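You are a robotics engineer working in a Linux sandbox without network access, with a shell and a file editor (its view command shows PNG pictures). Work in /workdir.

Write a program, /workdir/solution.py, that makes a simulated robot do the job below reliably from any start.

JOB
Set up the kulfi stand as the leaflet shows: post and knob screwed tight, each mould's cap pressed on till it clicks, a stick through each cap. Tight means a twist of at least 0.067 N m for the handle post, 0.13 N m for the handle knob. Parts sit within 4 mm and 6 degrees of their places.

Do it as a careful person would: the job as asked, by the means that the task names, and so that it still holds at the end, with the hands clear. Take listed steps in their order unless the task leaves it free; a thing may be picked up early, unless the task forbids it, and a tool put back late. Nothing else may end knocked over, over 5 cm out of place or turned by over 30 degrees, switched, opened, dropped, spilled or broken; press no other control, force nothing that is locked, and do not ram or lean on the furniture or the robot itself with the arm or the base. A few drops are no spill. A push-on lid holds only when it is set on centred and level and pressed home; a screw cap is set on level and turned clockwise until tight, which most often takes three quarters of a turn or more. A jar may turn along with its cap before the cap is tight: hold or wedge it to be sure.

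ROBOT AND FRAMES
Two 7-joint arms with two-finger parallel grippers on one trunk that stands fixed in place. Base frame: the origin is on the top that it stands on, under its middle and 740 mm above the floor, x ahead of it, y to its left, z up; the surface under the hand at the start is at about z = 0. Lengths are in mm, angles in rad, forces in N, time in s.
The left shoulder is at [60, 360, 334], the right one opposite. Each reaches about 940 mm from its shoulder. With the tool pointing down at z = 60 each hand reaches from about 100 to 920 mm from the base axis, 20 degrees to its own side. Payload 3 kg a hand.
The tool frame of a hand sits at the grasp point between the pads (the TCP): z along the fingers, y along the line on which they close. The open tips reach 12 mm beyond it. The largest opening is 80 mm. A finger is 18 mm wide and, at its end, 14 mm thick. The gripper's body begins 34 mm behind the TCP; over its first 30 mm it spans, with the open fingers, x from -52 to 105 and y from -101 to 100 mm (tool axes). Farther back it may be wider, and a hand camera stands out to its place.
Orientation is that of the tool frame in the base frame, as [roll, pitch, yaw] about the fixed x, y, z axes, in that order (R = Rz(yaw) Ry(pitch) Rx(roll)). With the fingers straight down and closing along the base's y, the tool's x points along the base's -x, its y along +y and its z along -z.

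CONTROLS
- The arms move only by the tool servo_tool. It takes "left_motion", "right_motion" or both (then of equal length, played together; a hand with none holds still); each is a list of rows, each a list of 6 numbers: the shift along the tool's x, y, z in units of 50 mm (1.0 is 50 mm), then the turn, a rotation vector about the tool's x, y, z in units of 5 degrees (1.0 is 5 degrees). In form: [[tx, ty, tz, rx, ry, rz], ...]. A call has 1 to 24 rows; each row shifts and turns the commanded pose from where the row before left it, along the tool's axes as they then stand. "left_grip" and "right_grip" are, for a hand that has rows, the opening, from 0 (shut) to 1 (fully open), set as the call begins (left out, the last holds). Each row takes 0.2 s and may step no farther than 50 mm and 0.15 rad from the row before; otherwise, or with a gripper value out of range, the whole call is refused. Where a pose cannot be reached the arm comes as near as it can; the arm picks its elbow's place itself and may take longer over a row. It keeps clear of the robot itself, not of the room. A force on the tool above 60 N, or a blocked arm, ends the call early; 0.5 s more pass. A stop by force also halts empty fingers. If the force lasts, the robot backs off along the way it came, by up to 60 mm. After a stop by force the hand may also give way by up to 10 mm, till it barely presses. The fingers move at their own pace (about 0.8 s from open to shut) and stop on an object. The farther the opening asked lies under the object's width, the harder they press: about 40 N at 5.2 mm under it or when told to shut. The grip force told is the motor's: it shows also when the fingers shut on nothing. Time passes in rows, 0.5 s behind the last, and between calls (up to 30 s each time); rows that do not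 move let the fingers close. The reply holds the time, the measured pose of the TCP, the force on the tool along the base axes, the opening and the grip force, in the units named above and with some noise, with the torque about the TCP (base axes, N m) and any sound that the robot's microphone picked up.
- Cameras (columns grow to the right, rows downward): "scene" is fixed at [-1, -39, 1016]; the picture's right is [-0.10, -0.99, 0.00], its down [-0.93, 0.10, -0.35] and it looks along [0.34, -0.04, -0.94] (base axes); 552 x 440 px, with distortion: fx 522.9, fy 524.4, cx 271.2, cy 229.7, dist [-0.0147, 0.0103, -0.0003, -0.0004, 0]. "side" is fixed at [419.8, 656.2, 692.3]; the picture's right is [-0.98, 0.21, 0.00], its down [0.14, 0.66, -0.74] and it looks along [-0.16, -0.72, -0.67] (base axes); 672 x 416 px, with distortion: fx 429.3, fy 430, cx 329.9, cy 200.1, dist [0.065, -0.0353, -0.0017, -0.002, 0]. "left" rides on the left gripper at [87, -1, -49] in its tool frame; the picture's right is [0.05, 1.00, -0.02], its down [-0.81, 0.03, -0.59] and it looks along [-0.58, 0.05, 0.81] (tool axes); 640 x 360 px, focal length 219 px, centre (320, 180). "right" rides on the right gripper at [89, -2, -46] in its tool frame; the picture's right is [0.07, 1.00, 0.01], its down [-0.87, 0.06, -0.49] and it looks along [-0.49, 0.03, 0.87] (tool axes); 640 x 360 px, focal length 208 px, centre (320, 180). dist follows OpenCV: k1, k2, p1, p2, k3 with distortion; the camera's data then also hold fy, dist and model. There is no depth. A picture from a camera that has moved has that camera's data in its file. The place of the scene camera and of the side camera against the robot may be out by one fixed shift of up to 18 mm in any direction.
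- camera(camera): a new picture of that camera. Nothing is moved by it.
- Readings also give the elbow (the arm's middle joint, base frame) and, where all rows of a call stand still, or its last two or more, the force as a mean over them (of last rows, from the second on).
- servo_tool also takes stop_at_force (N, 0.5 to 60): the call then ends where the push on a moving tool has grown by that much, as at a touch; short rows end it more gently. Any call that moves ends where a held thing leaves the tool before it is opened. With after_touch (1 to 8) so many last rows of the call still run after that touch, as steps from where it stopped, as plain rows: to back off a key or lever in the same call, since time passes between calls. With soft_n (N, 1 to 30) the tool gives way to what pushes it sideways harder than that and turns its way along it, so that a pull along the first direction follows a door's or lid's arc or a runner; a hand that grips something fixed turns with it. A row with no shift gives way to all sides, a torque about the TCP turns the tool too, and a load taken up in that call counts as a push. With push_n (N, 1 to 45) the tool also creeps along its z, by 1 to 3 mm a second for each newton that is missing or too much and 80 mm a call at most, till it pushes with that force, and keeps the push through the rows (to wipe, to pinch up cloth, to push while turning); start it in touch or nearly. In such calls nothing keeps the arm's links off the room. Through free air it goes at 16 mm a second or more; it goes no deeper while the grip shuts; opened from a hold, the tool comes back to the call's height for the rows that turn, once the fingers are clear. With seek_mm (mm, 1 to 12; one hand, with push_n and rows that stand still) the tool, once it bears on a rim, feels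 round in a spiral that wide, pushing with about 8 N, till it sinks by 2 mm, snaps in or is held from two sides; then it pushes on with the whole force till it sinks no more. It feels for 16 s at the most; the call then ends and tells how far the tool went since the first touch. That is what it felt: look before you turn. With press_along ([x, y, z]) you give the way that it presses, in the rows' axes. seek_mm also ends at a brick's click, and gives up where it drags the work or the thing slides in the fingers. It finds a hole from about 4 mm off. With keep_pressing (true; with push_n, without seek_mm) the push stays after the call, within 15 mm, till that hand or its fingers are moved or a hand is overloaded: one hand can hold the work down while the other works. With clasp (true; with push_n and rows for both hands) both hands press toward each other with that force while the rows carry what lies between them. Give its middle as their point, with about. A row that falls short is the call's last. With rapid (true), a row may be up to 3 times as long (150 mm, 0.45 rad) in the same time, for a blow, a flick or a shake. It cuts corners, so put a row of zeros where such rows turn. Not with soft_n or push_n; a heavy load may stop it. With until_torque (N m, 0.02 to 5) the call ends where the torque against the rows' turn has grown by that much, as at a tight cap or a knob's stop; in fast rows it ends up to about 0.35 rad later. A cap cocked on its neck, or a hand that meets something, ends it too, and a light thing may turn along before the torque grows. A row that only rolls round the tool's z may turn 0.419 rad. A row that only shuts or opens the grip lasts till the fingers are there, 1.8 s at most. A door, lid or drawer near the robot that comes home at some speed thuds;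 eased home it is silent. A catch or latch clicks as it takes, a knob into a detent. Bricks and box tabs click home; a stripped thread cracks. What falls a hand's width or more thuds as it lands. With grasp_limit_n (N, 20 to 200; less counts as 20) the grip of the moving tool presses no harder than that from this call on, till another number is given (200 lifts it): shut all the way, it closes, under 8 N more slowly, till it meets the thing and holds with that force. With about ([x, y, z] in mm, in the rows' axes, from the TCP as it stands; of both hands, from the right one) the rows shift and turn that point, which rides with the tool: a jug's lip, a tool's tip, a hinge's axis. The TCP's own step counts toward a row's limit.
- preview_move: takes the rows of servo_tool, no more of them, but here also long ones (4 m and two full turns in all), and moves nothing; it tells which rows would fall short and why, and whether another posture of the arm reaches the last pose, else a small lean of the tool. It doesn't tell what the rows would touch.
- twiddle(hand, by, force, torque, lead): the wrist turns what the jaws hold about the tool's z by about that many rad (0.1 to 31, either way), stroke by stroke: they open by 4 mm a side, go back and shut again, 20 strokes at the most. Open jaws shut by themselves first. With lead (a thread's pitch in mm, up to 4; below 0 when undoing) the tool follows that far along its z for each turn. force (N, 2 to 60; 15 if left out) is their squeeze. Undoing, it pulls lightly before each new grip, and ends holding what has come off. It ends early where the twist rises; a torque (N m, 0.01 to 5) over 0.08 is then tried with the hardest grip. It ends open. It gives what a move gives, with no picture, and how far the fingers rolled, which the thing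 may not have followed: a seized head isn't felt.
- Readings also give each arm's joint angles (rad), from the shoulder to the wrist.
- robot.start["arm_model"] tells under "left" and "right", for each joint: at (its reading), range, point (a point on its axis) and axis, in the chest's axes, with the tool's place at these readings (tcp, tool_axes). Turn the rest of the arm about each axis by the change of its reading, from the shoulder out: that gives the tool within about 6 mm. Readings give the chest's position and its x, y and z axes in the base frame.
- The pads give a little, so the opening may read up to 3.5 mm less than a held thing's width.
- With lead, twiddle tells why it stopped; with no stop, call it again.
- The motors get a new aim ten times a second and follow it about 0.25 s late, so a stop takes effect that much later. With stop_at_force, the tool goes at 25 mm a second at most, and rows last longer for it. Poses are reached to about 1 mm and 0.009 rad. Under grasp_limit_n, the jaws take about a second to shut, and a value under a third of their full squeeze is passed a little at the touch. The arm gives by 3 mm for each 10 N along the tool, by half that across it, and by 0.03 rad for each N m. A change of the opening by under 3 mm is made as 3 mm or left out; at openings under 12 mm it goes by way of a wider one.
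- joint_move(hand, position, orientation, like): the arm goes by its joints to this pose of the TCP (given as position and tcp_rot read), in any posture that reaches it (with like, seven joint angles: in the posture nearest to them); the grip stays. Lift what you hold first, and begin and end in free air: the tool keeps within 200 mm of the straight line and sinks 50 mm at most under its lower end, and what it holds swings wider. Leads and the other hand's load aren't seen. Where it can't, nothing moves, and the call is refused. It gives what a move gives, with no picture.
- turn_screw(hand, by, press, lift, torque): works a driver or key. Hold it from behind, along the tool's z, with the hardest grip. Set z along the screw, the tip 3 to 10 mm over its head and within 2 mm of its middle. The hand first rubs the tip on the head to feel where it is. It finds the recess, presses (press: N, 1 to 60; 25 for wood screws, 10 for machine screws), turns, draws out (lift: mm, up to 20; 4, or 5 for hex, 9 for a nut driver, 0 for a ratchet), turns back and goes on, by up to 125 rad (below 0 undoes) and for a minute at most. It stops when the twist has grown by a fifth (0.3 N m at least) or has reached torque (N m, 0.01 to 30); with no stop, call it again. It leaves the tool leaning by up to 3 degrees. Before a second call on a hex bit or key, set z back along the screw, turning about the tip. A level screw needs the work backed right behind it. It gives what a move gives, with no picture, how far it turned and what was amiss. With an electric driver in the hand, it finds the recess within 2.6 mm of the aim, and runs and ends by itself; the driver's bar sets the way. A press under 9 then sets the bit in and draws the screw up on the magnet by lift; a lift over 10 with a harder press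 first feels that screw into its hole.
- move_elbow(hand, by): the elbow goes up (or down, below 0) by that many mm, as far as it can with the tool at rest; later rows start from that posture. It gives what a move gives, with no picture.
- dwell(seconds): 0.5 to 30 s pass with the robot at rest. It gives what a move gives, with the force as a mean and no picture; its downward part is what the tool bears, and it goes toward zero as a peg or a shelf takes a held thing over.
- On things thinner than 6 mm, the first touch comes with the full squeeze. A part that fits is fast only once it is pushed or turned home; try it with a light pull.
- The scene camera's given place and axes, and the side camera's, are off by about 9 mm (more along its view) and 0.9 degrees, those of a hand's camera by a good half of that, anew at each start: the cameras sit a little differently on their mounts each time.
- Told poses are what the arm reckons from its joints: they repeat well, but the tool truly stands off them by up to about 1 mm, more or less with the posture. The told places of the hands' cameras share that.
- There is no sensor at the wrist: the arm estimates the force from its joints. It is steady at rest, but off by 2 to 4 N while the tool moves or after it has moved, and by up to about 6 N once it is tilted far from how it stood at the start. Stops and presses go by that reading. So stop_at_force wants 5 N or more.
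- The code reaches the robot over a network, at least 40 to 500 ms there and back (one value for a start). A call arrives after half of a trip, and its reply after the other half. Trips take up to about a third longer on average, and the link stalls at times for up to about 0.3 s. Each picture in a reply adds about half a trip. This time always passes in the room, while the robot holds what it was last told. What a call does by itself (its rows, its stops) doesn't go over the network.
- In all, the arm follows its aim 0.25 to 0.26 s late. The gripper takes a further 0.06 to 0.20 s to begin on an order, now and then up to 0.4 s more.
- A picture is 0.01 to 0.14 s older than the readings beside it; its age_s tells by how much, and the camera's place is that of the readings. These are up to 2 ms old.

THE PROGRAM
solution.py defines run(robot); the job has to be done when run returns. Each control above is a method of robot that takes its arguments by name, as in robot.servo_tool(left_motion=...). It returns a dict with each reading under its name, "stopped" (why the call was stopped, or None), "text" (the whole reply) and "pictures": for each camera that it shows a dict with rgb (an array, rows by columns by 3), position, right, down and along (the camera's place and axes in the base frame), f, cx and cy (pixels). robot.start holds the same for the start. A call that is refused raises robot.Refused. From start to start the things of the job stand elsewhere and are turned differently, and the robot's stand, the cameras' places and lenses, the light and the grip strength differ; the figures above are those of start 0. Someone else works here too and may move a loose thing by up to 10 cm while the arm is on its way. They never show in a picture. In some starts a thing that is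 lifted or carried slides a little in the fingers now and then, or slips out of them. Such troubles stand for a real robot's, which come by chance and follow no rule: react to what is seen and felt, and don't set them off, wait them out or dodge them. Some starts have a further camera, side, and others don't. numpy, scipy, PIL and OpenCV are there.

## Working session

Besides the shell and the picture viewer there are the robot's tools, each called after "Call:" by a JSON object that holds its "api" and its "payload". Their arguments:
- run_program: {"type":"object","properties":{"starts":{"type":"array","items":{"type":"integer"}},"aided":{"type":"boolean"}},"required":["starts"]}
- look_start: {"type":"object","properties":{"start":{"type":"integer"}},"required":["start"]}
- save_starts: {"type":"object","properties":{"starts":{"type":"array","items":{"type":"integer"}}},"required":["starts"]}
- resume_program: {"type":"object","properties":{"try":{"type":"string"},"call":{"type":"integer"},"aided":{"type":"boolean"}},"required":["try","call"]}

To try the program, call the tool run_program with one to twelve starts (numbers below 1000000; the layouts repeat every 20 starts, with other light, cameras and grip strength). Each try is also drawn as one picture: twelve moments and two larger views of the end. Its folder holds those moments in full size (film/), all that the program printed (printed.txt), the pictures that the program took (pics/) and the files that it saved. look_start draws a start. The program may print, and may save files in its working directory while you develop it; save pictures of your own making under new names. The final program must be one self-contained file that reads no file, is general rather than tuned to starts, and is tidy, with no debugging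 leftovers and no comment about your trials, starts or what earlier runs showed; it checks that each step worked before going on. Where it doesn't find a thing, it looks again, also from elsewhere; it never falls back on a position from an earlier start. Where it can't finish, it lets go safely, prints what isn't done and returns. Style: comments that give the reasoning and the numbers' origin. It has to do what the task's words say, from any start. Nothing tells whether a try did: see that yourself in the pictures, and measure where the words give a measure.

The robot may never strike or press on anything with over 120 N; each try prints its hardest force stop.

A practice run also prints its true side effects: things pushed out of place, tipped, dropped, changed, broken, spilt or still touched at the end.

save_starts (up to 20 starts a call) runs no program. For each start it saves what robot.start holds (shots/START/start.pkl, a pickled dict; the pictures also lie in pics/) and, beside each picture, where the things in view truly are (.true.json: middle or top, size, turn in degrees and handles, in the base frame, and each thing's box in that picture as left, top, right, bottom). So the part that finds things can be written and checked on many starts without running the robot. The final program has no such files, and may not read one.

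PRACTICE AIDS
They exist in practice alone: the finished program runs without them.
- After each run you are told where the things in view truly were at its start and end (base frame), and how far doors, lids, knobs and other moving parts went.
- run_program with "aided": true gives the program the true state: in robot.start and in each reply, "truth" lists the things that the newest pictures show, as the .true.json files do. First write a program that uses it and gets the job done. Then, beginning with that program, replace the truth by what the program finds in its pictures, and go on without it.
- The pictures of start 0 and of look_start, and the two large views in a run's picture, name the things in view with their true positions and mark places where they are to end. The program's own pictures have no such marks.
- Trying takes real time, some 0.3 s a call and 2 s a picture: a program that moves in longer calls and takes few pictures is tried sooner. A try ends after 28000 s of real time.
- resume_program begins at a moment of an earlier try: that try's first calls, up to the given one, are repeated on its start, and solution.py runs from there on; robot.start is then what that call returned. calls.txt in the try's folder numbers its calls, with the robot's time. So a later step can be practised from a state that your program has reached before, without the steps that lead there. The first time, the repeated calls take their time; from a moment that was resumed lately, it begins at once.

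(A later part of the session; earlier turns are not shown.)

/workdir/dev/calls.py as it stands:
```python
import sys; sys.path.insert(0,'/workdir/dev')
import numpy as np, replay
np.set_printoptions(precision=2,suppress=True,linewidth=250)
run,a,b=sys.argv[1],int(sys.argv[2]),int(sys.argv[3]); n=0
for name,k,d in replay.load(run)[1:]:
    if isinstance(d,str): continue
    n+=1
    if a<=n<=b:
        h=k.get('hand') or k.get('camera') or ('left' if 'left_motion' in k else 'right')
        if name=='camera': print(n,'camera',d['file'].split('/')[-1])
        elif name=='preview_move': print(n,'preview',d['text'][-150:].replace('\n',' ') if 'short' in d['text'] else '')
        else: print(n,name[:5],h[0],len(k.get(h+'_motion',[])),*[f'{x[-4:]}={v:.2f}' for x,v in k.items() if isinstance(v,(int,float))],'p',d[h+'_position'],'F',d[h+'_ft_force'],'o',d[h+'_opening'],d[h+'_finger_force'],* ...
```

Call:
{"api": "run_program", "payload": {"starts": [1028,1010,1011,1012,1013,1014,1015,1016,1017,1018,1019,1024]}}

```text
start 1028: the program ran to its end; ended at 2238 s after 1297 calls; force stops 0; side effects: none; picture: runs/050_start1028/film.png
truly, at the start (base frame, mm): kulfi stand middle [247.0, -119.0, 27.0], turned -76.0 degrees; kulfi mould middle [186.0, 242.0, 45.0], turned -134.0 degrees; kulfi stick middle [425.0, -242.0, 67.0], turned 104.0 degrees; kulfi mould middle [255.0, 85.0, 45.0], turned -103.0 degrees; kulfi stick middle [435.0, -281.0, 67.0], turned 104.0 degrees; kulfi mould middle [369.0, -40.0, 36.0], turned -22.0 degrees; kulfi stick middle [445.0, -321.0, 67.0], turned 104.0 degrees; kulfi mould middle [322.0, 291.0, 45.0], turned 112.0 degrees; kulfi stick middle [455.0, -360.0, 67.0], turned 104.0 degrees; kulfi mould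 middle [273.0, 31.0, 45.0], turned 20.0 degrees; kulfi stick middle [465.0, -400.0, 67.0], turned 104.0 degrees; kulfi mould middle [394.0, -113.0, 36.0], turned -71.0 degrees; kulfi stick middle [475.0, -439.0, 67.0], turned 104.0 degrees; handle post middle [129.0, 87.0, 45.0], turned -99.0 degrees; handle knob middle [34.0, 106.0, 6.0], turned -27.0 degrees; kulfi mould cap middle [223.0, -370.0, 10.0], turned 139.0 degrees
truly, at the end (base frame, mm): kulfi stand middle [247.0, -120.0, 27.0], turned -94.0 degrees; kulfi mould middle [251.0, -57.0, 45.0], turned -58.0 degrees; kulfi stick middle [243.0, -183.0, 72.0], turned 77.0 degrees; kulfi mould middle [304.0, -92.0, 45.0], turned -80.0 degrees; kulfi stick middle [195.0, -84.0, 72.0], turned 135.0 degrees; kulfi mould middle [299.0, -155.0, 45.0], turned -46.0 degrees; kulfi stick middle [190.0, -146.0, 72.0], turned -130.0 degrees; kulfi mould middle [190.0, -147.0, 45.0], turned 37.0 degrees; kulfi stick middle [299.0, -155.0, 72.0], turned 157.0 degrees; kulfi mould middle [195.0, -85.0, 45.0], turned -77.0 degrees; kulfi stick middle [251.0, -57.0, 72.0], turned -165.0 degrees; kulfi mould middle [242.0, -183.0, 45.0], turned -129.0 degrees; kulfi stick middle [305.0, -92.0, 72.0], turned 150.0 degrees; handle post middle [247.0, -120.0, 94.0], turned 26.0 degrees; handle knob middle [247.0, -120.0, 140.0], turned 54.0 degrees; kulfi mould cap middle [304.0, -92.0, 88.0], turned -130.0 degrees

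start 1010: the program ran to its end; ended at 2025 s after 1190 calls; force stops 0; side effects: none; picture: runs/050_start1010/film.png
truly, at the start (base frame, mm): kulfi stand middle [321.0, 37.0, 29.0], turned -92.0 degrees; kulfi mould middle [394.0, 358.0, 46.0], turned 178.0 degrees; kulfi stick middle [449.0, -145.0, 70.0], turned 89.0 degrees; kulfi mould middle [380.0, 279.0, 46.0], turned 171.0 degrees; kulfi stick middle [448.0, -187.0, 70.0], turned 89.0 degrees; kulfi mould middle [474.0, 49.0, 38.0], turned -69.0 degrees; kulfi stick middle [448.0, -228.0, 70.0], turned 89.0 degrees; kulfi mould middle [468.0, 392.0, 46.0], turned 141.0 degrees; kulfi stick middle [447.0, -270.0, 70.0], turned 89.0 degrees; kulfi mould middle [473.0, 164.0, 46.0], turned 162.0 degrees; kulfi stick middle [446.0, -312.0, 70.0], turned 89.0 degrees; kulfi mould middle [378.0, 172.0, 46.0], turned -97.0 degrees; kulfi stick middle [445.0, -354.0, 70.0], turned 89.0 degrees; handle post middle [259.0, 258.0, 47.0], turned -120.0 degrees; handle knob middle [220.0, 331.0, 15.0], turned 96.0 degrees; kulfi mould cap middle [161.0, -190.0, 8.0], turned 32.0 degrees
truly, at the end (base frame, mm): kulfi stand middle [320.0, 37.0, 29.0], turned -112.0 degrees; kulfi mould middle [360.0, -14.0, 46.0], turned -161.0 degrees; kulfi stick middle [344.0, 97.0, 74.0], turned 118.0 degrees; kulfi mould middle [384.0, 45.0, 46.0], turned 142.0 degrees; kulfi stick middle [281.0, 87.0, 74.0], turned 113.0 degrees; kulfi mould middle [281.0, 88.0, 46.0], turned 20.0 degrees; kulfi stick middle [360.0, -14.0, 74.0], turned 53.0 degrees; kulfi mould middle [255.0, 28.0, 46.0], turned 24.0 degrees; kulfi stick middle [255.0, 27.0, 74.0], turned 173.0 degrees; kulfi mould middle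 [344.0, 96.0, 46.0], turned -170.0 degrees; kulfi stick middle [295.0, -24.0, 74.0], turned -83.0 degrees; kulfi mould middle [295.0, -23.0, 46.0], turned -135.0 degrees; kulfi stick middle [384.0, 46.0, 74.0], turned 140.0 degrees; handle post middle [320.0, 37.0, 97.0], turned -97.0 degrees; handle knob middle [320.0, 37.0, 144.0], turned 164.0 degrees; kulfi mould cap middle [360.0, -14.0, 91.0], turned 41.0 degrees

start 1011: the program ran to its end; ended at 2044 s after 1581 calls; force stops 0; side effects: none; picture: runs/050_start1011/film.png
truly, at the start (base frame, mm): kulfi stand middle [297.0, 95.0, 29.0], turned -96.0 degrees; kulfi mould middle [364.0, 396.0, 46.0], turned -114.0 degrees; kulfi stick middle [445.0, -99.0, 68.0], turned 84.0 degrees; kulfi mould middle [332.0, 350.0, 46.0], turned 45.0 degrees; kulfi stick middle [440.0, -139.0, 68.0], turned 84.0 degrees; kulfi mould middle [420.0, 290.0, 46.0], turned 101.0 degrees; kulfi stick middle [436.0, -178.0, 68.0], turned 84.0 degrees; kulfi mould middle [427.0, 474.0, 46.0], turned -68.0 degrees; kulfi stick middle [432.0, -218.0, 68.0], turned 84.0 degrees; kulfi mould middle [445.0, 158.0, 38.0], turned -122.0 degrees; kulfi stick middle [428.0, -258.0, 68.0], turned 84.0 degrees; kulfi mould middle [452.0, 48.0, 38.0], turned 119.0 degrees; kulfi stick middle [424.0, -297.0, 68.0], turned 84.0 degrees; handle post middle [240.0, 310.0, 46.0], turned 119.0 degrees; handle knob middle [246.0, 348.0, 16.0], turned -125.0 degrees; kulfi mould cap middle [252.0, -94.0, 12.0], turned -134.0 degrees
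truly, at the end (base frame, mm): kulfi stand middle [298.0, 93.0, 29.0], turned 116.0 degrees; kulfi mould middle [324.0, 39.0, 46.0], turned -113.0 degrees; kulfi stick middle [331.0, 144.0, 72.0], turned 105.0 degrees; kulfi mould middle [236.0, 98.0, 46.0], turned -112.0 degrees; kulfi stick middle [269.0, 149.0, 72.0], turned 112.0 degrees; kulfi mould middle [332.0, 144.0, 46.0], turned 108.0 degrees; kulfi stick middle [324.0, 39.0, 72.0], turned 38.0 degrees; kulfi mould middle [264.0, 42.0, 46.0], turned -155.0 degrees; kulfi stick middle [263.0, 42.0, 72.0], turned 160.0 degrees; kulfi mould middle [359.0, 88.0, 46.0], turned -139.0 degrees; kulfi stick middle [359.0, 87.0, 72.0], turned 97.0 degrees; kulfi mould middle [269.0, 149.0, 46.0], turned -156.0 degrees; kulfi stick middle [236.0, 97.0, 72.0], turned 165.0 degrees; handle post middle [298.0, 93.0, 94.0], turned -147.0 degrees; handle knob middle [298.0, 93.0, 139.0], turned -135.0 degrees; kulfi mould cap middle [269.0, 149.0, 88.0], turned -129.0 degrees
Setback: the left hand can't get at a knob that way
Setback: the right arm fell short
Setback: the right hand can't get at a knob that way
Setback: stopped in row 1 (left hand): the held thing left the tool; the commanded pose is now the measured one
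Setback: a cap is no longer where it was

start 1012: the program ran to its end; ended at 1710 s after 1218 calls; force stops 0; side effects: none; picture: runs/050_start1012/film.png
truly, at the start (base frame, mm): kulfi stand middle [338.0, -106.0, 31.0], turned -79.0 degrees; kulfi mould middle [296.0, 253.0, 49.0], turned -43.0 degrees; kulfi stick middle [512.0, -236.0, 73.0], turned 101.0 degrees; kulfi mould middle [482.0, -33.0, 40.0], turned -97.0 degrees; kulfi stick middle [519.0, -277.0, 73.0], turned 101.0 degrees; kulfi mould middle [360.0, 43.0, 49.0], turned 22.0 degrees; kulfi stick middle [527.0, -319.0, 73.0], turned 101.0 degrees; kulfi mould middle [357.0, 230.0, 49.0], turned -157.0 degrees; kulfi stick middle [535.0, -361.0, 73.0], turned 101.0 degrees; kulfi mould middle [478.0, 125.0, 49.0], turned 49.0 degrees; kulfi stick middle [531.0, -395.0, 73.0], turned 44.0 degrees; kulfi mould middle [380.0, 126.0, 49.0], turned 175.0 degrees; kulfi stick middle [543.0, -473.0, 73.0], turned -42.0 degrees; handle post middle [229.0, 94.0, 49.0], turned -124.0 degrees; handle knob middle [136.0, 123.0, 8.0], turned 123.0 degrees; kulfi mould cap middle [334.0, -351.0, 13.0], turned -129.0 degrees
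truly, at the end (base frame, mm): kulfi stand middle [337.0, -105.0, 31.0], turned -97.0 degrees; kulfi mould middle [345.0, -40.0, 49.0], turned 2.0 degrees; kulfi stick middle [277.0, -131.0, 77.0], turned -150.0 degrees; kulfi mould middle [469.0, -87.0, 14.0], turned -14.0 degrees; kulfi stick middle [284.0, -65.0, 77.0], turned -143.0 degrees; kulfi mould middle [277.0, -131.0, 49.0], turned -24.0 degrees; kulfi stick middle [390.0, -145.0, 77.0], turned 118.0 degrees; kulfi mould middle [329.0, -169.0, 49.0], turned 165.0 degrees; kulfi stick middle [329.0, -170.0, 77.0], turned 8.0 degrees; kulfi mould middle [390.0, -144.0, 49.0], turned 16.0 degrees; kulfi stick middle [345.0, -41.0, 77.0], turned -23.0 degrees; kulfi mould middle [284.0, -66.0, 49.0], turned 62.0 degrees; kulfi stick middle [398.0, -81.0, 73.0], turned 13.0 degrees; handle post middle [337.0, -105.0, 100.0], turned 73.0 degrees; handle knob middle [337.0, -105.0, 148.0], turned 17.0 degrees; kulfi mould cap middle [345.0, -40.0, 94.0], turned -104.0 degrees
Setback: stopped in row 8 (right hand): the held thing left the tool; the commanded pose is now the measured one

start 1013: the program ran to its end; ended at 2269 s after 1372 calls; force stops 0; side effects: none; picture: runs/050_start1013/film.png
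truly, at the start (base frame, mm): kulfi stand middle [286.0, 90.0, 34.0], turned -93.0 degrees; kulfi mould middle [331.0, 449.0, 52.0], turned 14.0 degrees; kulfi stick middle [425.0, -76.0, 77.0], turned 87.0 degrees; kulfi mould middle [434.0, 288.0, 52.0], turned 178.0 degrees; kulfi stick middle [422.0, -119.0, 77.0], turned 87.0 degrees; kulfi mould middle [437.0, 73.0, 44.0], turned -166.0 degrees; kulfi stick middle [420.0, -162.0, 77.0], turned 87.0 degrees; kulfi mould middle [415.0, 401.0, 52.0], turned 154.0 degrees; kulfi stick middle [418.0, -205.0, 77.0], turned 87.0 degrees; kulfi mould middle [362.0, 328.0, 52.0], turned -55.0 degrees; kulfi stick middle [415.0, -247.0, 77.0], turned 87.0 degrees; kulfi mould middle [449.0, 177.0, 44.0], turned 172.0 degrees; kulfi stick middle [413.0, -290.0, 77.0], turned 87.0 degrees; handle post middle [226.0, 310.0, 53.0], turned 98.0 degrees; handle knob middle [199.0, 414.0, 20.0], turned 92.0 degrees; kulfi mould cap middle [185.0, -65.0, 17.0], turned 0.0 degrees
truly, at the end (base frame, mm): kulfi stand middle [284.0, 91.0, 34.0], turned -115.0 degrees; kulfi mould middle [311.0, 150.0, 52.0], turned 5.0 degrees; kulfi stick middle [254.0, 31.0, 81.0], turned -83.0 degrees; kulfi mould middle [254.0, 30.0, 52.0], turned 124.0 degrees; kulfi stick middle [310.0, 150.0, 81.0], turned 112.0 degrees; kulfi mould middle [245.0, 144.0, 52.0], turned -84.0 degrees; kulfi stick middle [349.0, 96.0, 81.0], turned 105.0 degrees; kulfi mould middle [321.0, 36.0, 52.0], turned 21.0 degrees; kulfi stick middle [245.0, 145.0, 81.0], turned 112.0 degrees; kulfi mould middle [218.0, 84.0, 52.0], turned -159.0 degrees; kulfi stick middle [320.0, 37.0, 81.0], turned 45.0 degrees; kulfi mould middle [349.0, 96.0, 52.0],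 turned 150.0 degrees; kulfi stick middle [217.0, 85.0, 81.0], turned 173.0 degrees; handle post middle [284.0, 91.0, 105.0], turned -2.0 degrees; handle knob middle [284.0, 91.0, 152.0], turned -126.0 degrees; kulfi mould cap middle [349.0, 96.0, 98.0], turned 8.0 degrees
Setback: the left hand can't get at a knob that way
Setback: the right hand can't get at a knob that way
Setback: the right arm has no safe way there

start 1014: the program ran to its end; ended at 2035 s after 1239 calls; force stops 0; side effects: none; picture: runs/050_start1014/film.png
truly, at the start (base frame, mm): kulfi stand middle [303.0, -41.0, 29.0], turned -80.0 degrees; kulfi mould middle [272.0, 305.0, 45.0], turned -124.0 degrees; kulfi stick middle [468.0, -205.0, 67.0], turned 98.0 degrees; kulfi mould middle [448.0, 45.0, 38.0], turned 165.0 degrees; kulfi stick middle [474.0, -244.0, 67.0], turned 98.0 degrees; kulfi mould middle [324.0, 162.0, 45.0], turned 152.0 degrees; kulfi stick middle [479.0, -282.0, 67.0], turned 98.0 degrees; kulfi mould middle [374.0, 319.0, 45.0], turned 67.0 degrees; kulfi stick middle [485.0, -321.0, 67.0], turned 98.0 degrees; kulfi mould middle [348.0, 269.0, 45.0], turned 59.0 degrees; kulfi stick middle [490.0, -360.0, 67.0], turned 98.0 degrees; kulfi mould middle [437.0, 159.0, 45.0], turned 31.0 degrees; kulfi stick middle [496.0, -398.0, 67.0], turned 98.0 degrees; handle post middle [204.0, 162.0, 46.0], turned -171.0 degrees; handle knob middle [27.0, 177.0, 8.0], turned -82.0 degrees; kulfi mould cap middle [195.0, -249.0, 5.0], turned -57.0 degrees
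truly, at the end (base frame, mm): kulfi stand middle [302.0, -41.0, 29.0], turned 169.0 degrees; kulfi mould middle [244.0, -28.0, 45.0], turned 78.0 degrees; kulfi stick middle [343.0, 4.0, 71.0], turned 128.0 degrees; kulfi mould middle [362.0, -54.0, 45.0], turned 148.0 degrees; kulfi stick middle [244.0, -28.0, 71.0], turned 158.0 degrees; kulfi mould middle [283.0, 16.0, 45.0], turned -131.0 degrees; kulfi stick middle [363.0, -54.0, 71.0], turned 136.0 degrees; kulfi mould middle [322.0, -98.0, 45.0], turned 72.0 degrees; kulfi stick middle [321.0, -98.0, 71.0], turned 120.0 degrees; kulfi mould middle [343.0, 4.0, 45.0], turned 30.0 degrees; kulfi stick middle [261.0, -87.0, 71.0], turned -134.0 degrees; kulfi mould middle [262.0, -87.0, 45.0], turned -18.0 degrees; kulfi stick middle [283.0, 16.0, 71.0], turned 165.0 degrees; handle post middle [302.0, -41.0, 93.0], turned 127.0 degrees; handle knob middle [302.0, -41.0, 137.0], turned 94.0 degrees; kulfi mould cap middle [343.0, 4.0, 87.0], turned -73.0 degrees

start 1015: the program ran to its end; ended at 1972 s after 1283 calls; force stops 0; side effects: none; picture: runs/050_start1015/film.png
truly, at the start (base frame, mm): kulfi stand middle [275.0, -72.0, 23.0], turned -59.0 degrees; kulfi mould middle [168.0, 262.0, 40.0], turned -54.0 degrees; kulfi stick middle [479.0, -145.0, 62.0], turned 121.0 degrees; kulfi mould middle [170.0, 168.0, 40.0], turned 41.0 degrees; kulfi stick middle [499.0, -179.0, 62.0], turned 121.0 degrees; kulfi mould middle [250.0, 91.0, 40.0], turned -147.0 degrees; kulfi stick middle [519.0, -212.0, 62.0], turned 121.0 degrees; kulfi mould middle [382.0, 60.0, 32.0], turned -3.0 degrees; kulfi stick middle [539.0, -246.0, 62.0], turned 121.0 degrees; kulfi mould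 middle [257.0, 223.0, 40.0], turned 45.0 degrees; kulfi stick middle [564.0, -290.0, 62.0], turned -149.0 degrees; kulfi mould middle [304.0, 149.0, 40.0], turned 158.0 degrees; kulfi stick middle [579.0, -313.0, 62.0], turned 121.0 degrees; handle post middle [119.0, 84.0, 40.0], turned -138.0 degrees; handle knob middle [-26.0, 73.0, 3.0], turned 36.0 degrees; kulfi mould cap middle [226.0, -364.0, -1.0], turned 145.0 degrees
truly, at the end (base frame, mm): kulfi stand middle [274.0, -72.0, 23.0], turned -93.0 degrees; kulfi mould middle [328.0, -46.0, 40.0], turned -25.0 degrees; kulfi stick middle [324.0, -105.0, 66.0], turned 136.0 degrees; kulfi mould middle [223.0, -39.0, 40.0], turned -60.0 degrees; kulfi stick middle [220.0, -98.0, 66.0], turned -141.0 degrees; kulfi mould middle [220.0, -99.0, 40.0], turned -179.0 degrees; kulfi stick middle [223.0, -39.0, 66.0], turned 159.0 degrees; kulfi mould middle [271.0, -132.0, 40.0], turned -86.0 degrees; kulfi stick middle [328.0, -45.0, 66.0], turned 157.0 degrees; kulfi mould middle [277.0, -12.0, 40.0], turned 82.0 degrees; kulfi stick middle [270.0, -132.0, 66.0], turned -118.0 degrees; kulfi mould middle [324.0, -105.0, 40.0], turned 91.0 degrees; kulfi stick middle [277.0, -12.0, 66.0], turned 167.0 degrees; handle post middle [274.0, -72.0, 87.0], turned 0.0 degrees; handle knob middle [274.0, -72.0, 131.0], turned -80.0 degrees; kulfi mould cap middle [324.0, -105.0, 81.0], turned 153.0 degrees
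Setback: the left arm can't roll its forearm there

start 1016: the program ran to its end; ended at 1616 s after 1247 calls; force stops 0; side effects: none; picture: runs/050_start1016/film.png
truly, at the start (base frame, mm): kulfi stand middle [318.0, 122.0, 30.0], turned -89.0 degrees; kulfi mould middle [367.0, 494.0, 48.0], turned -101.0 degrees; kulfi stick middle [473.0, -39.0, 71.0], turned 90.0 degrees; kulfi mould middle [421.0, 251.0, 48.0], turned -156.0 degrees; kulfi stick middle [473.0, -82.0, 71.0], turned 90.0 degrees; kulfi mould middle [377.0, 278.0, 48.0], turned -60.0 degrees; kulfi stick middle [473.0, -124.0, 71.0], turned 90.0 degrees; kulfi mould middle [356.0, 429.0, 48.0], turned -130.0 degrees; kulfi stick middle [472.0, -166.0, 71.0], turned 90.0 degrees; kulfi mould middle [446.0, 391.0, 48.0], turned 30.0 degrees; kulfi stick middle [472.0, -209.0, 71.0], turned 90.0 degrees; kulfi mould middle [487.0, 328.0, 48.0], turned 152.0 degrees; kulfi stick middle [472.0, -251.0, 71.0], turned 90.0 degrees; handle post middle [241.0, 338.0, 48.0], turned 14.0 degrees; handle knob middle [207.0, 400.0, 16.0], turned -39.0 degrees; kulfi mould cap middle [283.0, -67.0, 12.0], turned -83.0 degrees
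truly, at the end (base frame, mm): kulfi stand middle [317.0, 120.0, 30.0], turned -131.0 degrees; kulfi mould middle [380.0, 107.0, 48.0], turned -161.0 degrees; kulfi stick middle [274.0, 70.0, 76.0], turned -97.0 degrees; kulfi mould middle [274.0, 70.0, 48.0], turned 145.0 degrees; kulfi stick middle [360.0, 170.0, 76.0], turned 105.0 degrees; kulfi mould middle [337.0, 59.0, 48.0], turned -44.0 degrees; kulfi stick middle [295.0, 182.0, 76.0], turned 113.0 degrees; kulfi mould middle [253.0, 132.0, 48.0], turned 59.0 degrees; kulfi stick middle [380.0, 107.0, 76.0], turned 90.0 degrees; kulfi mould middle [295.0, 182.0, 48.0], turned 89.0 degrees; kulfi stick middle [253.0, 132.0, 76.0], turned 158.0 degrees; kulfi mould middle [360.0, 169.0, 48.0], turned 155.0 degrees; kulfi stick middle [337.0, 59.0, 76.0], turned 30.0 degrees; handle post middle [317.0, 120.0, 99.0], turned -4.0 degrees; handle knob middle [317.0, 120.0, 146.0], turned 155.0 degrees; kulfi mould cap middle [360.0, 169.0, 93.0], turned -34.0 degrees

start 1017: the program ran to its end; ended at 1764 s after 1218 calls; force stops 0; side effects: none; picture: runs/050_start1017/film.png
truly, at the start (base frame, mm): kulfi stand middle [293.0, -3.0, 28.0], turned -87.0 degrees; kulfi mould middle [346.0, 339.0, 46.0], turned -114.0 degrees; kulfi stick middle [446.0, -155.0, 69.0], turned 93.0 degrees; kulfi mould middle [301.0, 258.0, 46.0], turned -11.0 degrees; kulfi stick middle [449.0, -197.0, 69.0], turned 93.0 degrees; kulfi mould middle [304.0, 164.0, 46.0], turned 102.0 degrees; kulfi stick middle [451.0, -239.0, 69.0], turned 93.0 degrees; kulfi mould middle [414.0, 311.0, 46.0], turned -138.0 degrees; kulfi stick middle [453.0, -281.0, 69.0], turned 93.0 degrees; kulfi mould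 middle [441.0, 29.0, 37.0], turned 64.0 degrees; kulfi stick middle [455.0, -322.0, 69.0], turned 93.0 degrees; kulfi mould middle [406.0, 219.0, 46.0], turned -116.0 degrees; kulfi stick middle [457.0, -364.0, 69.0], turned 93.0 degrees; handle post middle [207.0, 230.0, 46.0], turned 49.0 degrees; handle knob middle [163.0, 235.0, 14.0], turned 40.0 degrees; kulfi mould cap middle [206.0, -190.0, 10.0], turned 22.0 degrees
truly, at the end (base frame, mm): kulfi stand middle [293.0, -2.0, 28.0], turned -88.0 degrees; kulfi mould middle [291.0, 63.0, 46.0], turned -76.0 degrees; kulfi stick middle [291.0, 63.0, 73.0], turned 124.0 degrees; kulfi mould middle [348.0, 32.0, 46.0], turned -10.0 degrees; kulfi stick middle [235.0, 29.0, 73.0], turned 142.0 degrees; kulfi mould middle [238.0, -35.0, 46.0], turned 51.0 degrees; kulfi stick middle [237.0, -35.0, 73.0], turned -158.0 degrees; kulfi mould middle [294.0, -66.0, 46.0], turned 169.0 degrees; kulfi stick middle [349.0, -33.0, 73.0], turned 105.0 degrees; kulfi mould middle [235.0, 28.0, 46.0], turned -49.0 degrees; kulfi stick middle [295.0, -66.0, 73.0], turned 15.0 degrees; kulfi mould middle [350.0, -33.0, 46.0], turned 160.0 degrees; kulfi stick middle [347.0, 32.0, 73.0], turned 149.0 degrees; handle post middle [293.0, -2.0, 97.0], turned 133.0 degrees; handle knob middle [293.0, -2.0, 143.0], turned 58.0 degrees; kulfi mould cap middle [348.0, 32.0, 90.0], turned 60.0 degrees
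Setback: a cap is no longer where it was
Setback: a cap is no longer where it was

start 1018: the program ran to its end; ended at 2085 s after 1239 calls; force stops 0; side effects: none; picture: runs/050_start1018/film.png
truly, at the start (base frame, mm): kulfi stand middle [290.0, 86.0, 31.0], turned -97.0 degrees; kulfi mould middle [418.0, 350.0, 47.0], turned -100.0 degrees; kulfi stick middle [407.0, -80.0, 69.0], turned 98.0 degrees; kulfi mould middle [352.0, 345.0, 47.0], turned 4.0 degrees; kulfi stick middle [412.0, -118.0, 69.0], turned 98.0 degrees; kulfi mould middle [328.0, 236.0, 47.0], turned 159.0 degrees; kulfi stick middle [418.0, -156.0, 69.0], turned 98.0 degrees; kulfi mould middle [430.0, 407.0, 47.0], turned -74.0 degrees; kulfi stick middle [423.0, -194.0, 69.0], turned 98.0 degrees; kulfi mould middle [429.0, 92.0, 40.0], turned -111.0 degrees; kulfi stick middle [429.0, -231.0, 69.0], turned 98.0 degrees; kulfi mould middle [399.0, 271.0, 47.0], turned -60.0 degrees; kulfi stick middle [434.0, -269.0, 69.0], turned 98.0 degrees; handle post middle [242.0, 280.0, 48.0], turned -135.0 degrees; handle knob middle [277.0, 408.0, 19.0], turned -6.0 degrees; kulfi mould cap middle [209.0, -155.0, 15.0], turned -105.0 degrees
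truly, at the end (base frame, mm): kulfi stand middle [289.0, 86.0, 31.0], turned -154.0 degrees; kulfi mould middle [293.0, 145.0, 47.0], turned -107.0 degrees; kulfi stick middle [239.0, 118.0, 73.0], turned 129.0 degrees; kulfi mould middle [237.0, 61.0, 47.0], turned -100.0 degrees; kulfi stick middle [285.0, 27.0, 73.0], turned 30.0 degrees; kulfi mould middle [342.0, 112.0, 47.0], turned 159.0 degrees; kulfi stick middle [293.0, 145.0, 73.0], turned 143.0 degrees; kulfi mould middle [337.0, 53.0, 47.0], turned -44.0 degrees; kulfi stick middle [337.0, 53.0, 73.0], turned 90.0 degrees; kulfi mould middle [285.0, 28.0, 47.0], turned -126.0 degrees; kulfi stick middle [236.0, 62.0, 73.0], turned 172.0 degrees; kulfi mould middle [240.0, 118.0, 47.0], turned 174.0 degrees; kulfi stick middle [342.0, 112.0, 73.0], turned 135.0 degrees; handle post middle [289.0, 86.0, 94.0], turned -155.0 degrees; handle knob middle [289.0, 86.0, 136.0], turned -168.0 degrees; kulfi mould cap middle [237.0, 61.0, 88.0], turned -30.0 degrees

start 1019: the program ran to its end; ended at 1770 s after 1174 calls; force stops 0; side effects: none; picture: runs/050_start1019/film.png
truly, at the start (base frame, mm): kulfi stand middle [328.0, 28.0, 25.0], turned -94.0 degrees; kulfi mould middle [413.0, 381.0, 41.0], turned 145.0 degrees; kulfi stick middle [497.0, -167.0, 62.0], turned 87.0 degrees; kulfi mould middle [508.0, 364.0, 41.0], turned 176.0 degrees; kulfi stick middle [495.0, -205.0, 62.0], turned 87.0 degrees; kulfi mould middle [484.0, 79.0, 33.0], turned 160.0 degrees; kulfi stick middle [493.0, -243.0, 62.0], turned 87.0 degrees; kulfi mould middle [439.0, 178.0, 41.0], turned -151.0 degrees; kulfi stick middle [491.0, -281.0, 62.0], turned 87.0 degrees; kulfi mould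 middle [400.0, 322.0, 41.0], turned 19.0 degrees; kulfi stick middle [465.0, -316.0, 62.0], turned 71.0 degrees; kulfi mould middle [502.0, 153.0, 41.0], turned 67.0 degrees; kulfi stick middle [490.0, -345.0, 62.0], turned 45.0 degrees; handle post middle [282.0, 253.0, 41.0], turned -71.0 degrees; handle knob middle [171.0, 251.0, 5.0], turned -24.0 degrees; kulfi mould cap middle [149.0, -242.0, 1.0], turned 67.0 degrees
truly, at the end (base frame, mm): kulfi stand middle [331.0, 26.0, 25.0], turned -121.0 degrees; kulfi mould middle [390.0, 24.0, 41.0], turned 100.0 degrees; kulfi stick middle [361.0, 75.0, 66.0], turned 118.0 degrees; kulfi mould middle [360.0, -26.0, 41.0], turned 40.0 degrees; kulfi stick middle [360.0, -25.0, 66.0], turned 59.0 degrees; kulfi mould middle [362.0, 76.0, 41.0], turned -162.0 degrees; kulfi stick middle [273.0, 27.0, 66.0], turned 135.0 degrees; kulfi mould middle [301.0, -25.0, 41.0], turned 156.0 degrees; kulfi stick middle [301.0, -26.0, 66.0], turned -13.0 degrees; kulfi mould middle [273.0, 27.0, 41.0], turned -149.0 degrees; kulfi stick middle [304.0, 78.0, 66.0], turned 144.0 degrees; kulfi mould middle [303.0, 78.0, 41.0], turned 135.0 degrees; kulfi stick middle [390.0, 24.0, 66.0], turned 98.0 degrees; handle post middle [331.0, 26.0, 87.0], turned 147.0 degrees; handle knob middle [331.0, 26.0, 129.0], turned -106.0 degrees; kulfi mould cap middle [303.0, 78.0, 81.0], turned 58.0 degrees

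start 1024: the program ran to its end; ended at 3666 s after 2283 calls; force stops 2, the hardest at 75 N; side effects: snack box leaflet tipped; snack box leaflet on the floor; snack box leaflet was pushed out of place; snack box leaflet was dropped, not set down; picture: runs/050_start1024/film.png
truly, at the start (base frame, mm): kulfi stand middle [285.0, 110.0, 32.0], turned -88.0 degrees; kulfi mould middle [318.0, 508.0, 50.0], turned 167.0 degrees; kulfi stick middle [453.0, -45.0, 74.0], turned 90.0 degrees; kulfi mould middle [371.0, 325.0, 50.0], turned 135.0 degrees; kulfi stick middle [453.0, -86.0, 74.0], turned 90.0 degrees; kulfi mould middle [437.0, 241.0, 50.0], turned 26.0 degrees; kulfi stick middle [453.0, -128.0, 74.0], turned 90.0 degrees; kulfi mould middle [317.0, 418.0, 50.0], turned -23.0 degrees; kulfi stick middle [454.0, -170.0, 74.0], turned 90.0 degrees; kulfi mould middle [408.0, 381.0, 50.0], turned -150.0 degrees; kulfi stick middle [454.0, -212.0, 74.0], turned 90.0 degrees; kulfi mould middle [424.0, 144.0, 42.0], turned 25.0 degrees; kulfi stick middle [454.0, -254.0, 74.0], turned 90.0 degrees; handle post middle [206.0, 325.0, 51.0], turned 89.0 degrees; handle knob middle [167.0, 301.0, 19.0], turned -124.0 degrees; kulfi mould cap middle [58.0, -98.0, 7.0], turned 118.0 degrees
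truly, at the end (base frame, mm): kulfi stand middle [285.0, 112.0, 32.0], turned -105.0 degrees; kulfi mould middle [240.0, 157.0, 50.0], turned -35.0 degrees; kulfi stick middle [451.0, -44.0, 74.0], turned 90.0 degrees; kulfi mould middle [302.0, 173.0, 50.0], turned 136.0 degrees; kulfi stick middle [302.0, 173.0, 78.0], turned -180.0 degrees; kulfi mould middle [348.0, 127.0, 50.0], turned 4.0 degrees; kulfi stick middle [348.0, 127.0, 78.0], turned 121.0 degrees; kulfi mould middle [267.0, 49.0, 50.0], turned -92.0 degrees; kulfi stick middle [329.0, 65.0, 78.0], turned 53.0 degrees; kulfi mould middle [221.0, 94.0, 50.0], turned 105.0 degrees; kulfi stick middle [240.0, 157.0, 78.0], turned 150.0 degrees; kulfi mould middle [330.0, 65.0, 50.0], turned -65.0 degrees; kulfi stick middle [220.0, 94.0, 78.0], turned 180.0 degrees; handle post middle [285.0, 112.0, 101.0], turned 171.0 degrees; handle knob middle [285.0, 112.0, 148.0], turned 124.0 degrees; kulfi mould cap middle [302.0, 173.0, 95.0], turned 169.0 degrees
Setback: the left hand can't get at a knob that way
Setback: the right hand can't get at a knob that way
Setback: the left hand can't get at a knob that way
Setback: the right hand can't get at a knob that way
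Setback: the right hand can't get at a mould that way
Setback: the right hand can't get at a cap that way
Setback: the left arm fell short
Setback: the grip missed a stick
Setback: the grip missed a stick
Setback: the hand met something beside a stick
Setback: the hand met something beside a stick
Setback: the grip missed a stick
Setback: the left hand can't get at a stick that way
Setback: no stick was found that a hand can get at
Setback: no stick was found that a hand can get at
Setback: no stick was found that a hand can get at
Setback: no stick was found that a hand can get at
Not done: stick 6
```

```bash
cd /workdir; n=$(grep TROUBLE runs/050_start1012/log.txt | head -1 | sed -E 's/^\[([0-9]+).*/\1/'); dev/ev 050_start1012 $((n-25)) 30 'TROUBLE|choose_grasp|seize.*=|lower|nearest|note_fallen.*= .|confirm|heard'; grep -c "confirm mould" runs/050_start1012/log.txt;  grep -E "confirm (mould|cap|stick)" runs/050_start1012/log.txt | cut -c1-100
```

```text
[986] < confirm stick right 2 = 0.73 off [0.32 -0.97 -1.93] True
[996] < nearest stick [528.5 -393.8 72.8] = [528.6 -393.8 3.96 0. 0. 0.] 0.73 
[998] < choose_grasp right False stick[528.6 -393.8 3.96] = [528.6 -393.8 123.9 -0.13 0.3] 
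[1005] < seize right [528.8 -394.2 124.9 -0.13 0.3] open 6.5 upright 0.30
[1010] heard: thud
[1010] !! TROUBLE stopped in row 8 (right hand): the held thing left the tool; the commanded pose is now the measured one in bring/travel/_checked_play/play
[1022] < note_fallen stick [447.4 -208.8 0.] 200 = [435.4 -168.5 8.14] ax [-0.42 0.91 0.] l 0.64 F 
[1032] < note_fallen stick [435.4 -168.5 8.14] 60 = [432.9 -163.5 6.87] ax [-0.42 0.91 -0.02] l 0.67 F 
[1042] < note_fallen stick [432.9 -163.5 6.87] 60 = [433.5 -164.4 7.04] ax [-0.42 0.91 -0.01] l 0.66 F 
[1042] < nearest stick [432.9 -163.5 6.87] = [462.4 -227.0 7.5 -0.01 -0. -0.01] 0.66 
[1044] < choose_grasp right False stick[462.4 -227.0 7.5] = [457.1 -215.4 19.2 2. 0.1] 
[1053] < seize right [456.6 -215. 17.3 2. 0.1] open 4.7 upright 1.66
[1075] < lower stick True = 0.5
[1084] < confirm stick right 1 = 0.58 off [0.34 0.44 -1.97] True
[1094] < nearest stick [526.3 -319.4 72.8] = [526.5 -319. 3.96 0. 0. 0.] 0.73 
[1096] < choose_grasp right False stick[526.5 -319. 3.96] = [526.5 -319. 123.9 0.13 0.3] 
[1103] < seize right [527.1 -319.1 124.3 0.13 0.3] open 6.5 upright 0.30
[1117] < lower stick False = -1.0
[1127] < confirm stick right 5 = 0.65 off [0.87 -0.03 -2.29] True
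[1137] < nearest stick [542.3 -471.6 72.8] = [543.0 -471.2 3.96 0. 0. 0.] 0.67 
[1139] < choose_grasp right False stick[543.0 -471.2 3.96] = [543.0 -471.2 123.9 -0.26 0.3] 
[1148] < seize right [542.5 -471.6 124.4 -0.26 0.3] open 6.5 upright 0.30
[1163] < lower stick False = -2.7
[1172] < confirm stick right 0 = 0.67 off [1.79 -2.21 0.] True
[1182] < nearest stick [510.7 -235.6 72.8] = [510.7 -235.5 3.96 0. 0. 0.] 0.72 
[1184] < choose_grasp right False stick[510.7 -235.5 3.96] = [510.7 -235.5 131.2 0.26 0.45] 
[1192] < seize right [510.7 -235.4 131.3 0.26 0.45] open 6.5 upright 0.45
[1207] < lower stick True = -1.2
[1216] < confirm stick right 3 = 0.83 off [-0.1 0.45 -2.64] True
6
[361 584s] < confirm mould left 1 = 0.88 off [0.36 0.66 0.14]  True
[404 641s] < confirm mould left 2 = 0.99 off [-1.13  1.35 -0.4 ]  True
[445 690s] < confirm mould left 3 = 0.99 off [-0.36 -0.37  0.35]  True
[482 735s] < confirm mould left 0 = 0.98 off [ 0.48 -0.08  0.  ]  True
[525 789s] < confirm mould left 4 = 0.96 off [0.16 0.19 0.27]  True
[566 838s] < confirm mould left 5 = 0.92 off [ 0.59 -0.47 -0.47]  True
[652 951s] < confirm cap right 4 = 0.91 off [ 0.47 -0.38 -1.14]  True
[696 1013s] < confirm cap right 3 = 0.95 off [ 0.   -0.48 -2.33]  True
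[746 1080s] < confirm cap right 2 = 0.89 off [-0.29 -0.12 -1.93]  True
[793 1136s] < confirm cap right 5 = 0.91 off [-1.06 -0.04 -1.61]  True
[840 1191s] < confirm cap right 1 = 0.83 off [-0.74 -0.3  -1.27]  True
[887 1250s] < confirm cap right 0 = 0.98 off [-0.24 -0.31 -1.82]  True
[942 1325s] < confirm stick right 4 = 0.83 off [-0.58  0.55 -4.27]  True
[986 1387s] < confirm stick right 2 = 0.73 off [ 0.32 -0.97 -1.93]  True
[1084 1529s] < confirm stick right 1 = 0.58 off [ 0.34  0.44 -1.97]  True
[1127 1589s] < confirm stick right 5 = 0.65 off [ 0.87 -0.03 -2.29]  True
[1172 1647s] < confirm stick right 0 = 0.67 off [ 1.79 -2.21  0.  ]  True
[1216 1704s] < confirm stick right 3 = 0.83 off [-0.1   0.45 -2.64]  True
```

```bash
cd /workdir; grep -E "TROUBLE|heard: thud|passed its|blocked|ROLLED|swing" runs/050_start1024/log.txt | sed -E 's/the commanded pose is now the measured one//; s/ +/ /g' | cut -c1-190 | head -40
```

```text
[263 441s] !! TROUBLE the left hand can't get at a knob that way in choose_grasp
[283 480s] !! TROUBLE the right hand can't get at a knob that way in choose_grasp
[315 518s] !! TROUBLE the left hand can't get at a knob that way in choose_grasp
[339 588s] !! TROUBLE the right hand can't get at a knob that way in choose_grasp
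[734 1230s] !! TROUBLE the right hand can't get at a mould that way in choose_grasp
[744 1249s] < swing [ 0.56 0.1 0. 2.23 -0.31 1.24 -0.47] = True [ 0.55 0.1 0.01 2.23 -0.31 1.23 -0.47]
[762 1271s] < choose_grasp right True mould[318.35 508.69 5.71] (V,V,V) = [318.35 508.69 91.45 4.54 0.7 ] ROLLED [ 0.93 1.13 0.5 0.96 -0.51 0.49 -3.12]
[772 1301s] < swing [ 0.93 1.13 0.5 0.96 -0.51 0.49 -3.12] = True [ 0.93 1.13 0.5 0.96 -0.51 0.5 -3.11]
[793 1333s] < swing [ 1.02 -0.01 0. 2.15 -0.29 1.43 -0.53] = True [ 1.05 -0.01 -0.03 2.14 -0.29 1.44 -0.53]
[866 1431s] < swing [ 0.31 -0.23 0. 2.62 0.3 1.19 0.43] = True [ 0.33 -0.23 -0.02 2.62 0.29 1.19 0.44]
[869 1434s] < swing [ 0.31 -0.23 0. 2.62 0.3 1.19 0.43] = True [ 0.32 -0.23 -0.02 2.62 0.3 1.19 0.44]
[943 1514s] < swing [ 0.9 0.16 0. 2.14 0. 1.34 -0. ] = True [ 0.96 0.15 -0.06 2.15 0.01 1.34 -0.01]
[1071 1711s] !! TROUBLE the right hand can't get at a cap that way in choose_grasp
[1102 1758s] < swing [ 0.45 -0.14 0. 2.52 0. 0.75 1.5 ] = True [ 0.39 -0.14 0.05 2.52 0.01 0.75 1.49]
[1457 2266s] !! TROUBLE the left arm fell short in bring/get_clear/rise/_checked_play/play
[1463 2274s] < swing [ 0.9 -0.29 0. 2.39 0. 1.05 -0.75] = True [ 0.85 -0.29 0.04 2.38 0.02 1.05 -0.76]
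[1939 3037s] !! TROUBLE the grip missed a stick in seize
[1964 3087s] stopped: stopped in row 2 (left hand): the force on the tool passed its limit at 60 N (the readings are from after the 
[1966 3090s] !! TROUBLE the grip missed a stick in seize
[1993 3152s] !! TROUBLE the hand met something beside a stick in seize
[2018 3206s] !! TROUBLE the hand met something beside a stick in seize
[2038 3244s] !! TROUBLE the grip missed a stick in seize
[2054 3268s] !! TROUBLE the left hand can't get at a stick that way in choose_grasp
[2253 3603s] stopped: stopped in row 8 (left hand): the force on the tool passed its limit at 75 N (the readings are from after the 
[2253 3603s] !! TROUBLE stopped in row 8 (left hand): the force on the tool passed its limit at 75 N (the readings are from after the stop); in survey/look_round/look/reach_any/travel/_check
[2254 3604s] heard: thud, thud
[2278 3644s] !! TROUBLE no stick was found that a hand can get at in choose_part
[2280 3654s] !! TROUBLE no stick was found that a hand can get at in choose_part
[2281 3658s] !! TROUBLE no stick was found that a hand can get at in choose_part
[2282 3662s] !! TROUBLE no stick was found that a hand can get at in choose_part
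```

```bash
cd /workdir; python3 dev/calls.py 050_start1012 983 1084 | grep -v preview | cut -c1-130 | awk '$1<=987 || ($1>=1005 && $1<=1023) || $1>=1053'; grep "^\[107[0-9].*bring" runs/050_start1012/log.txt
```

```text
983 camera 1042_right.png
985 servo r 7 grip=1.00 p [394.9, -120.6, 219.0] F [-2.4, 0.1, 0.4] o 79.6 0.0  
986 camera 1045_right.png
1005 servo r 1 grip=0.00 p [528.8, -394.2, 124.9] F [-2.3, -0.1, 1.3] o 6.5 48.1  
1006 servo r 3 p [528.7, -394.6, 152.9] F [-0.2, -0.1, -1.2] o 6.1 0.1  
1007 servo r 7 p [529.5, -395.2, 312.8] F [-4.2, 1.2, -2.8] o 4.7 48.1  
1010 servo r 12 p [447.4, -208.7, 314.0] F [-1.8, 2.1, -1.2] o 0.0 34.6 STOP thud
1011 servo r 3 p [447.4, -208.8, 313.9] F [-1.6, 1.2, -0.5] o 0.0 33.9  
1012 servo r 1 grip=0.17 p [447.4, -208.8, 313.9] F [-1.6, 1.2, -0.5] o 14.0 0.0  
1013 joint r 0 p [447.4, -208.9, 313.9] F [-2.2, 1.1, 0.4] o 14.0 0.0  
1015 servo r 7 grip=1.00 p [411.8, -109.4, 219.4] F [1.2, -0.8, -0.6] o 79.9 0.0  
1016 camera 1076_right.png
1018 servo r 7 grip=1.00 p [430.6, -224.3, 242.4] F [-1.0, 0.0, -2.8] o 79.9 0.2  
1019 camera 1079_right.png
1021 servo r 10 grip=1.00 p [538.3, -182.2, 203.7] F [-1.3, 1.5, -0.7] o 79.9 0.0  
1022 camera 1082_right.png
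1053 servo r 1 grip=0.00 p [456.6, -215.0, 17.3] F [-1.1, 2.4, -0.5] o 4.7 47.8  
1054 servo r 4 p [456.9, -215.6, 61.6] F [1.1, -0.5, -1.3] o 4.7 48.0  
1055 servo r 9 p [455.8, -216.2, 318.3] F [1.8, 1.3, -2.0] o 4.7 47.7  
1057 servo r 13 p [348.1, -15.5, 317.1] F [-0.7, 0.1, 1.8] o 4.7 47.7  
1058 camera 1119_right.png
1059 joint r 0 p [348.0, -15.4, 317.3] F [-0.8, -0.6, 1.8] o 4.7 47.7  
1060 joint r 0 p [348.2, -15.5, 317.3] F [-0.3, -0.8, 1.7] o 4.7 47.8  
1062 servo r 7 p [394.9, -120.7, 317.8] F [-1.9, 2.0, 0.4] o 4.7 48.4  
1063 camera 1124_right.png
1066 servo r 15 p [351.1, -32.6, 293.5] F [0.1, -1.0, 4.1] o 4.7 48.0  
1067 camera 1128_right.png
1068 servo r 2 p [351.0, -33.7, 269.4] F [0.4, -2.7, 2.4] o 4.7 47.8  
1069 camera 1130_right.png
1070 servo r 2 p [351.7, -32.9, 264.3] F [0.6, -0.7, 2.7] o 4.7 47.9  
1071 servo r 2 p [351.7, -32.9, 264.4] F [0.6, -0.7, 2.6] o 4.7 48.0  
1072 servo r 2 p [350.2, -33.2, 264.4] F [1.0, -0.7, 1.9] o 4.7 48.0  
1073 servo r 24 orce=7.00 p [351.5, -32.6, 188.1] F [-2.6, -0.1, 2.2] o 4.7 48.3  
1074 servo r 12 orce=7.00 p [351.0, -33.1, 134.4] F [0.3, -3.7, 3.7] o 4.7 48.1 STOP 
1075 servo r 1 orce=7.00 p [351.3, -33.4, 134.4] F [-0.6, -3.3, 3.3] o 4.7 47.7 STOP 
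1076 servo r 1 grip=0.17 p [350.9, -33.2, 134.3] F [-0.9, -3.4, 2.2] o 13.7 0.0  
1077 servo r 4 p [350.5, -33.8, 179.2] F [0.8, -0.1, 3.0] o 13.7 0.1  
1078 servo r 4 p [350.5, -33.2, 238.3] F [-0.2, -1.4, 1.3] o 13.7 0.1  
1080 servo r 12 grip=1.00 p [349.4, -15.1, 239.5] F [-0.2, 1.0, 1.7] o 79.9 0.1  
1081 camera 1142_right.png
1083 servo r 7 grip=1.00 p [395.0, -121.4, 218.1] F [-0.6, 0.8, -0.6] o 79.9 0.1  
1084 camera 1145_right.png
[1072 1509s] < bring right False = (1,[351.18 -33.12 133.87   0.92   1.66]) held [-125.26   -0.     -1.46    0.      0.      0.  ]
```

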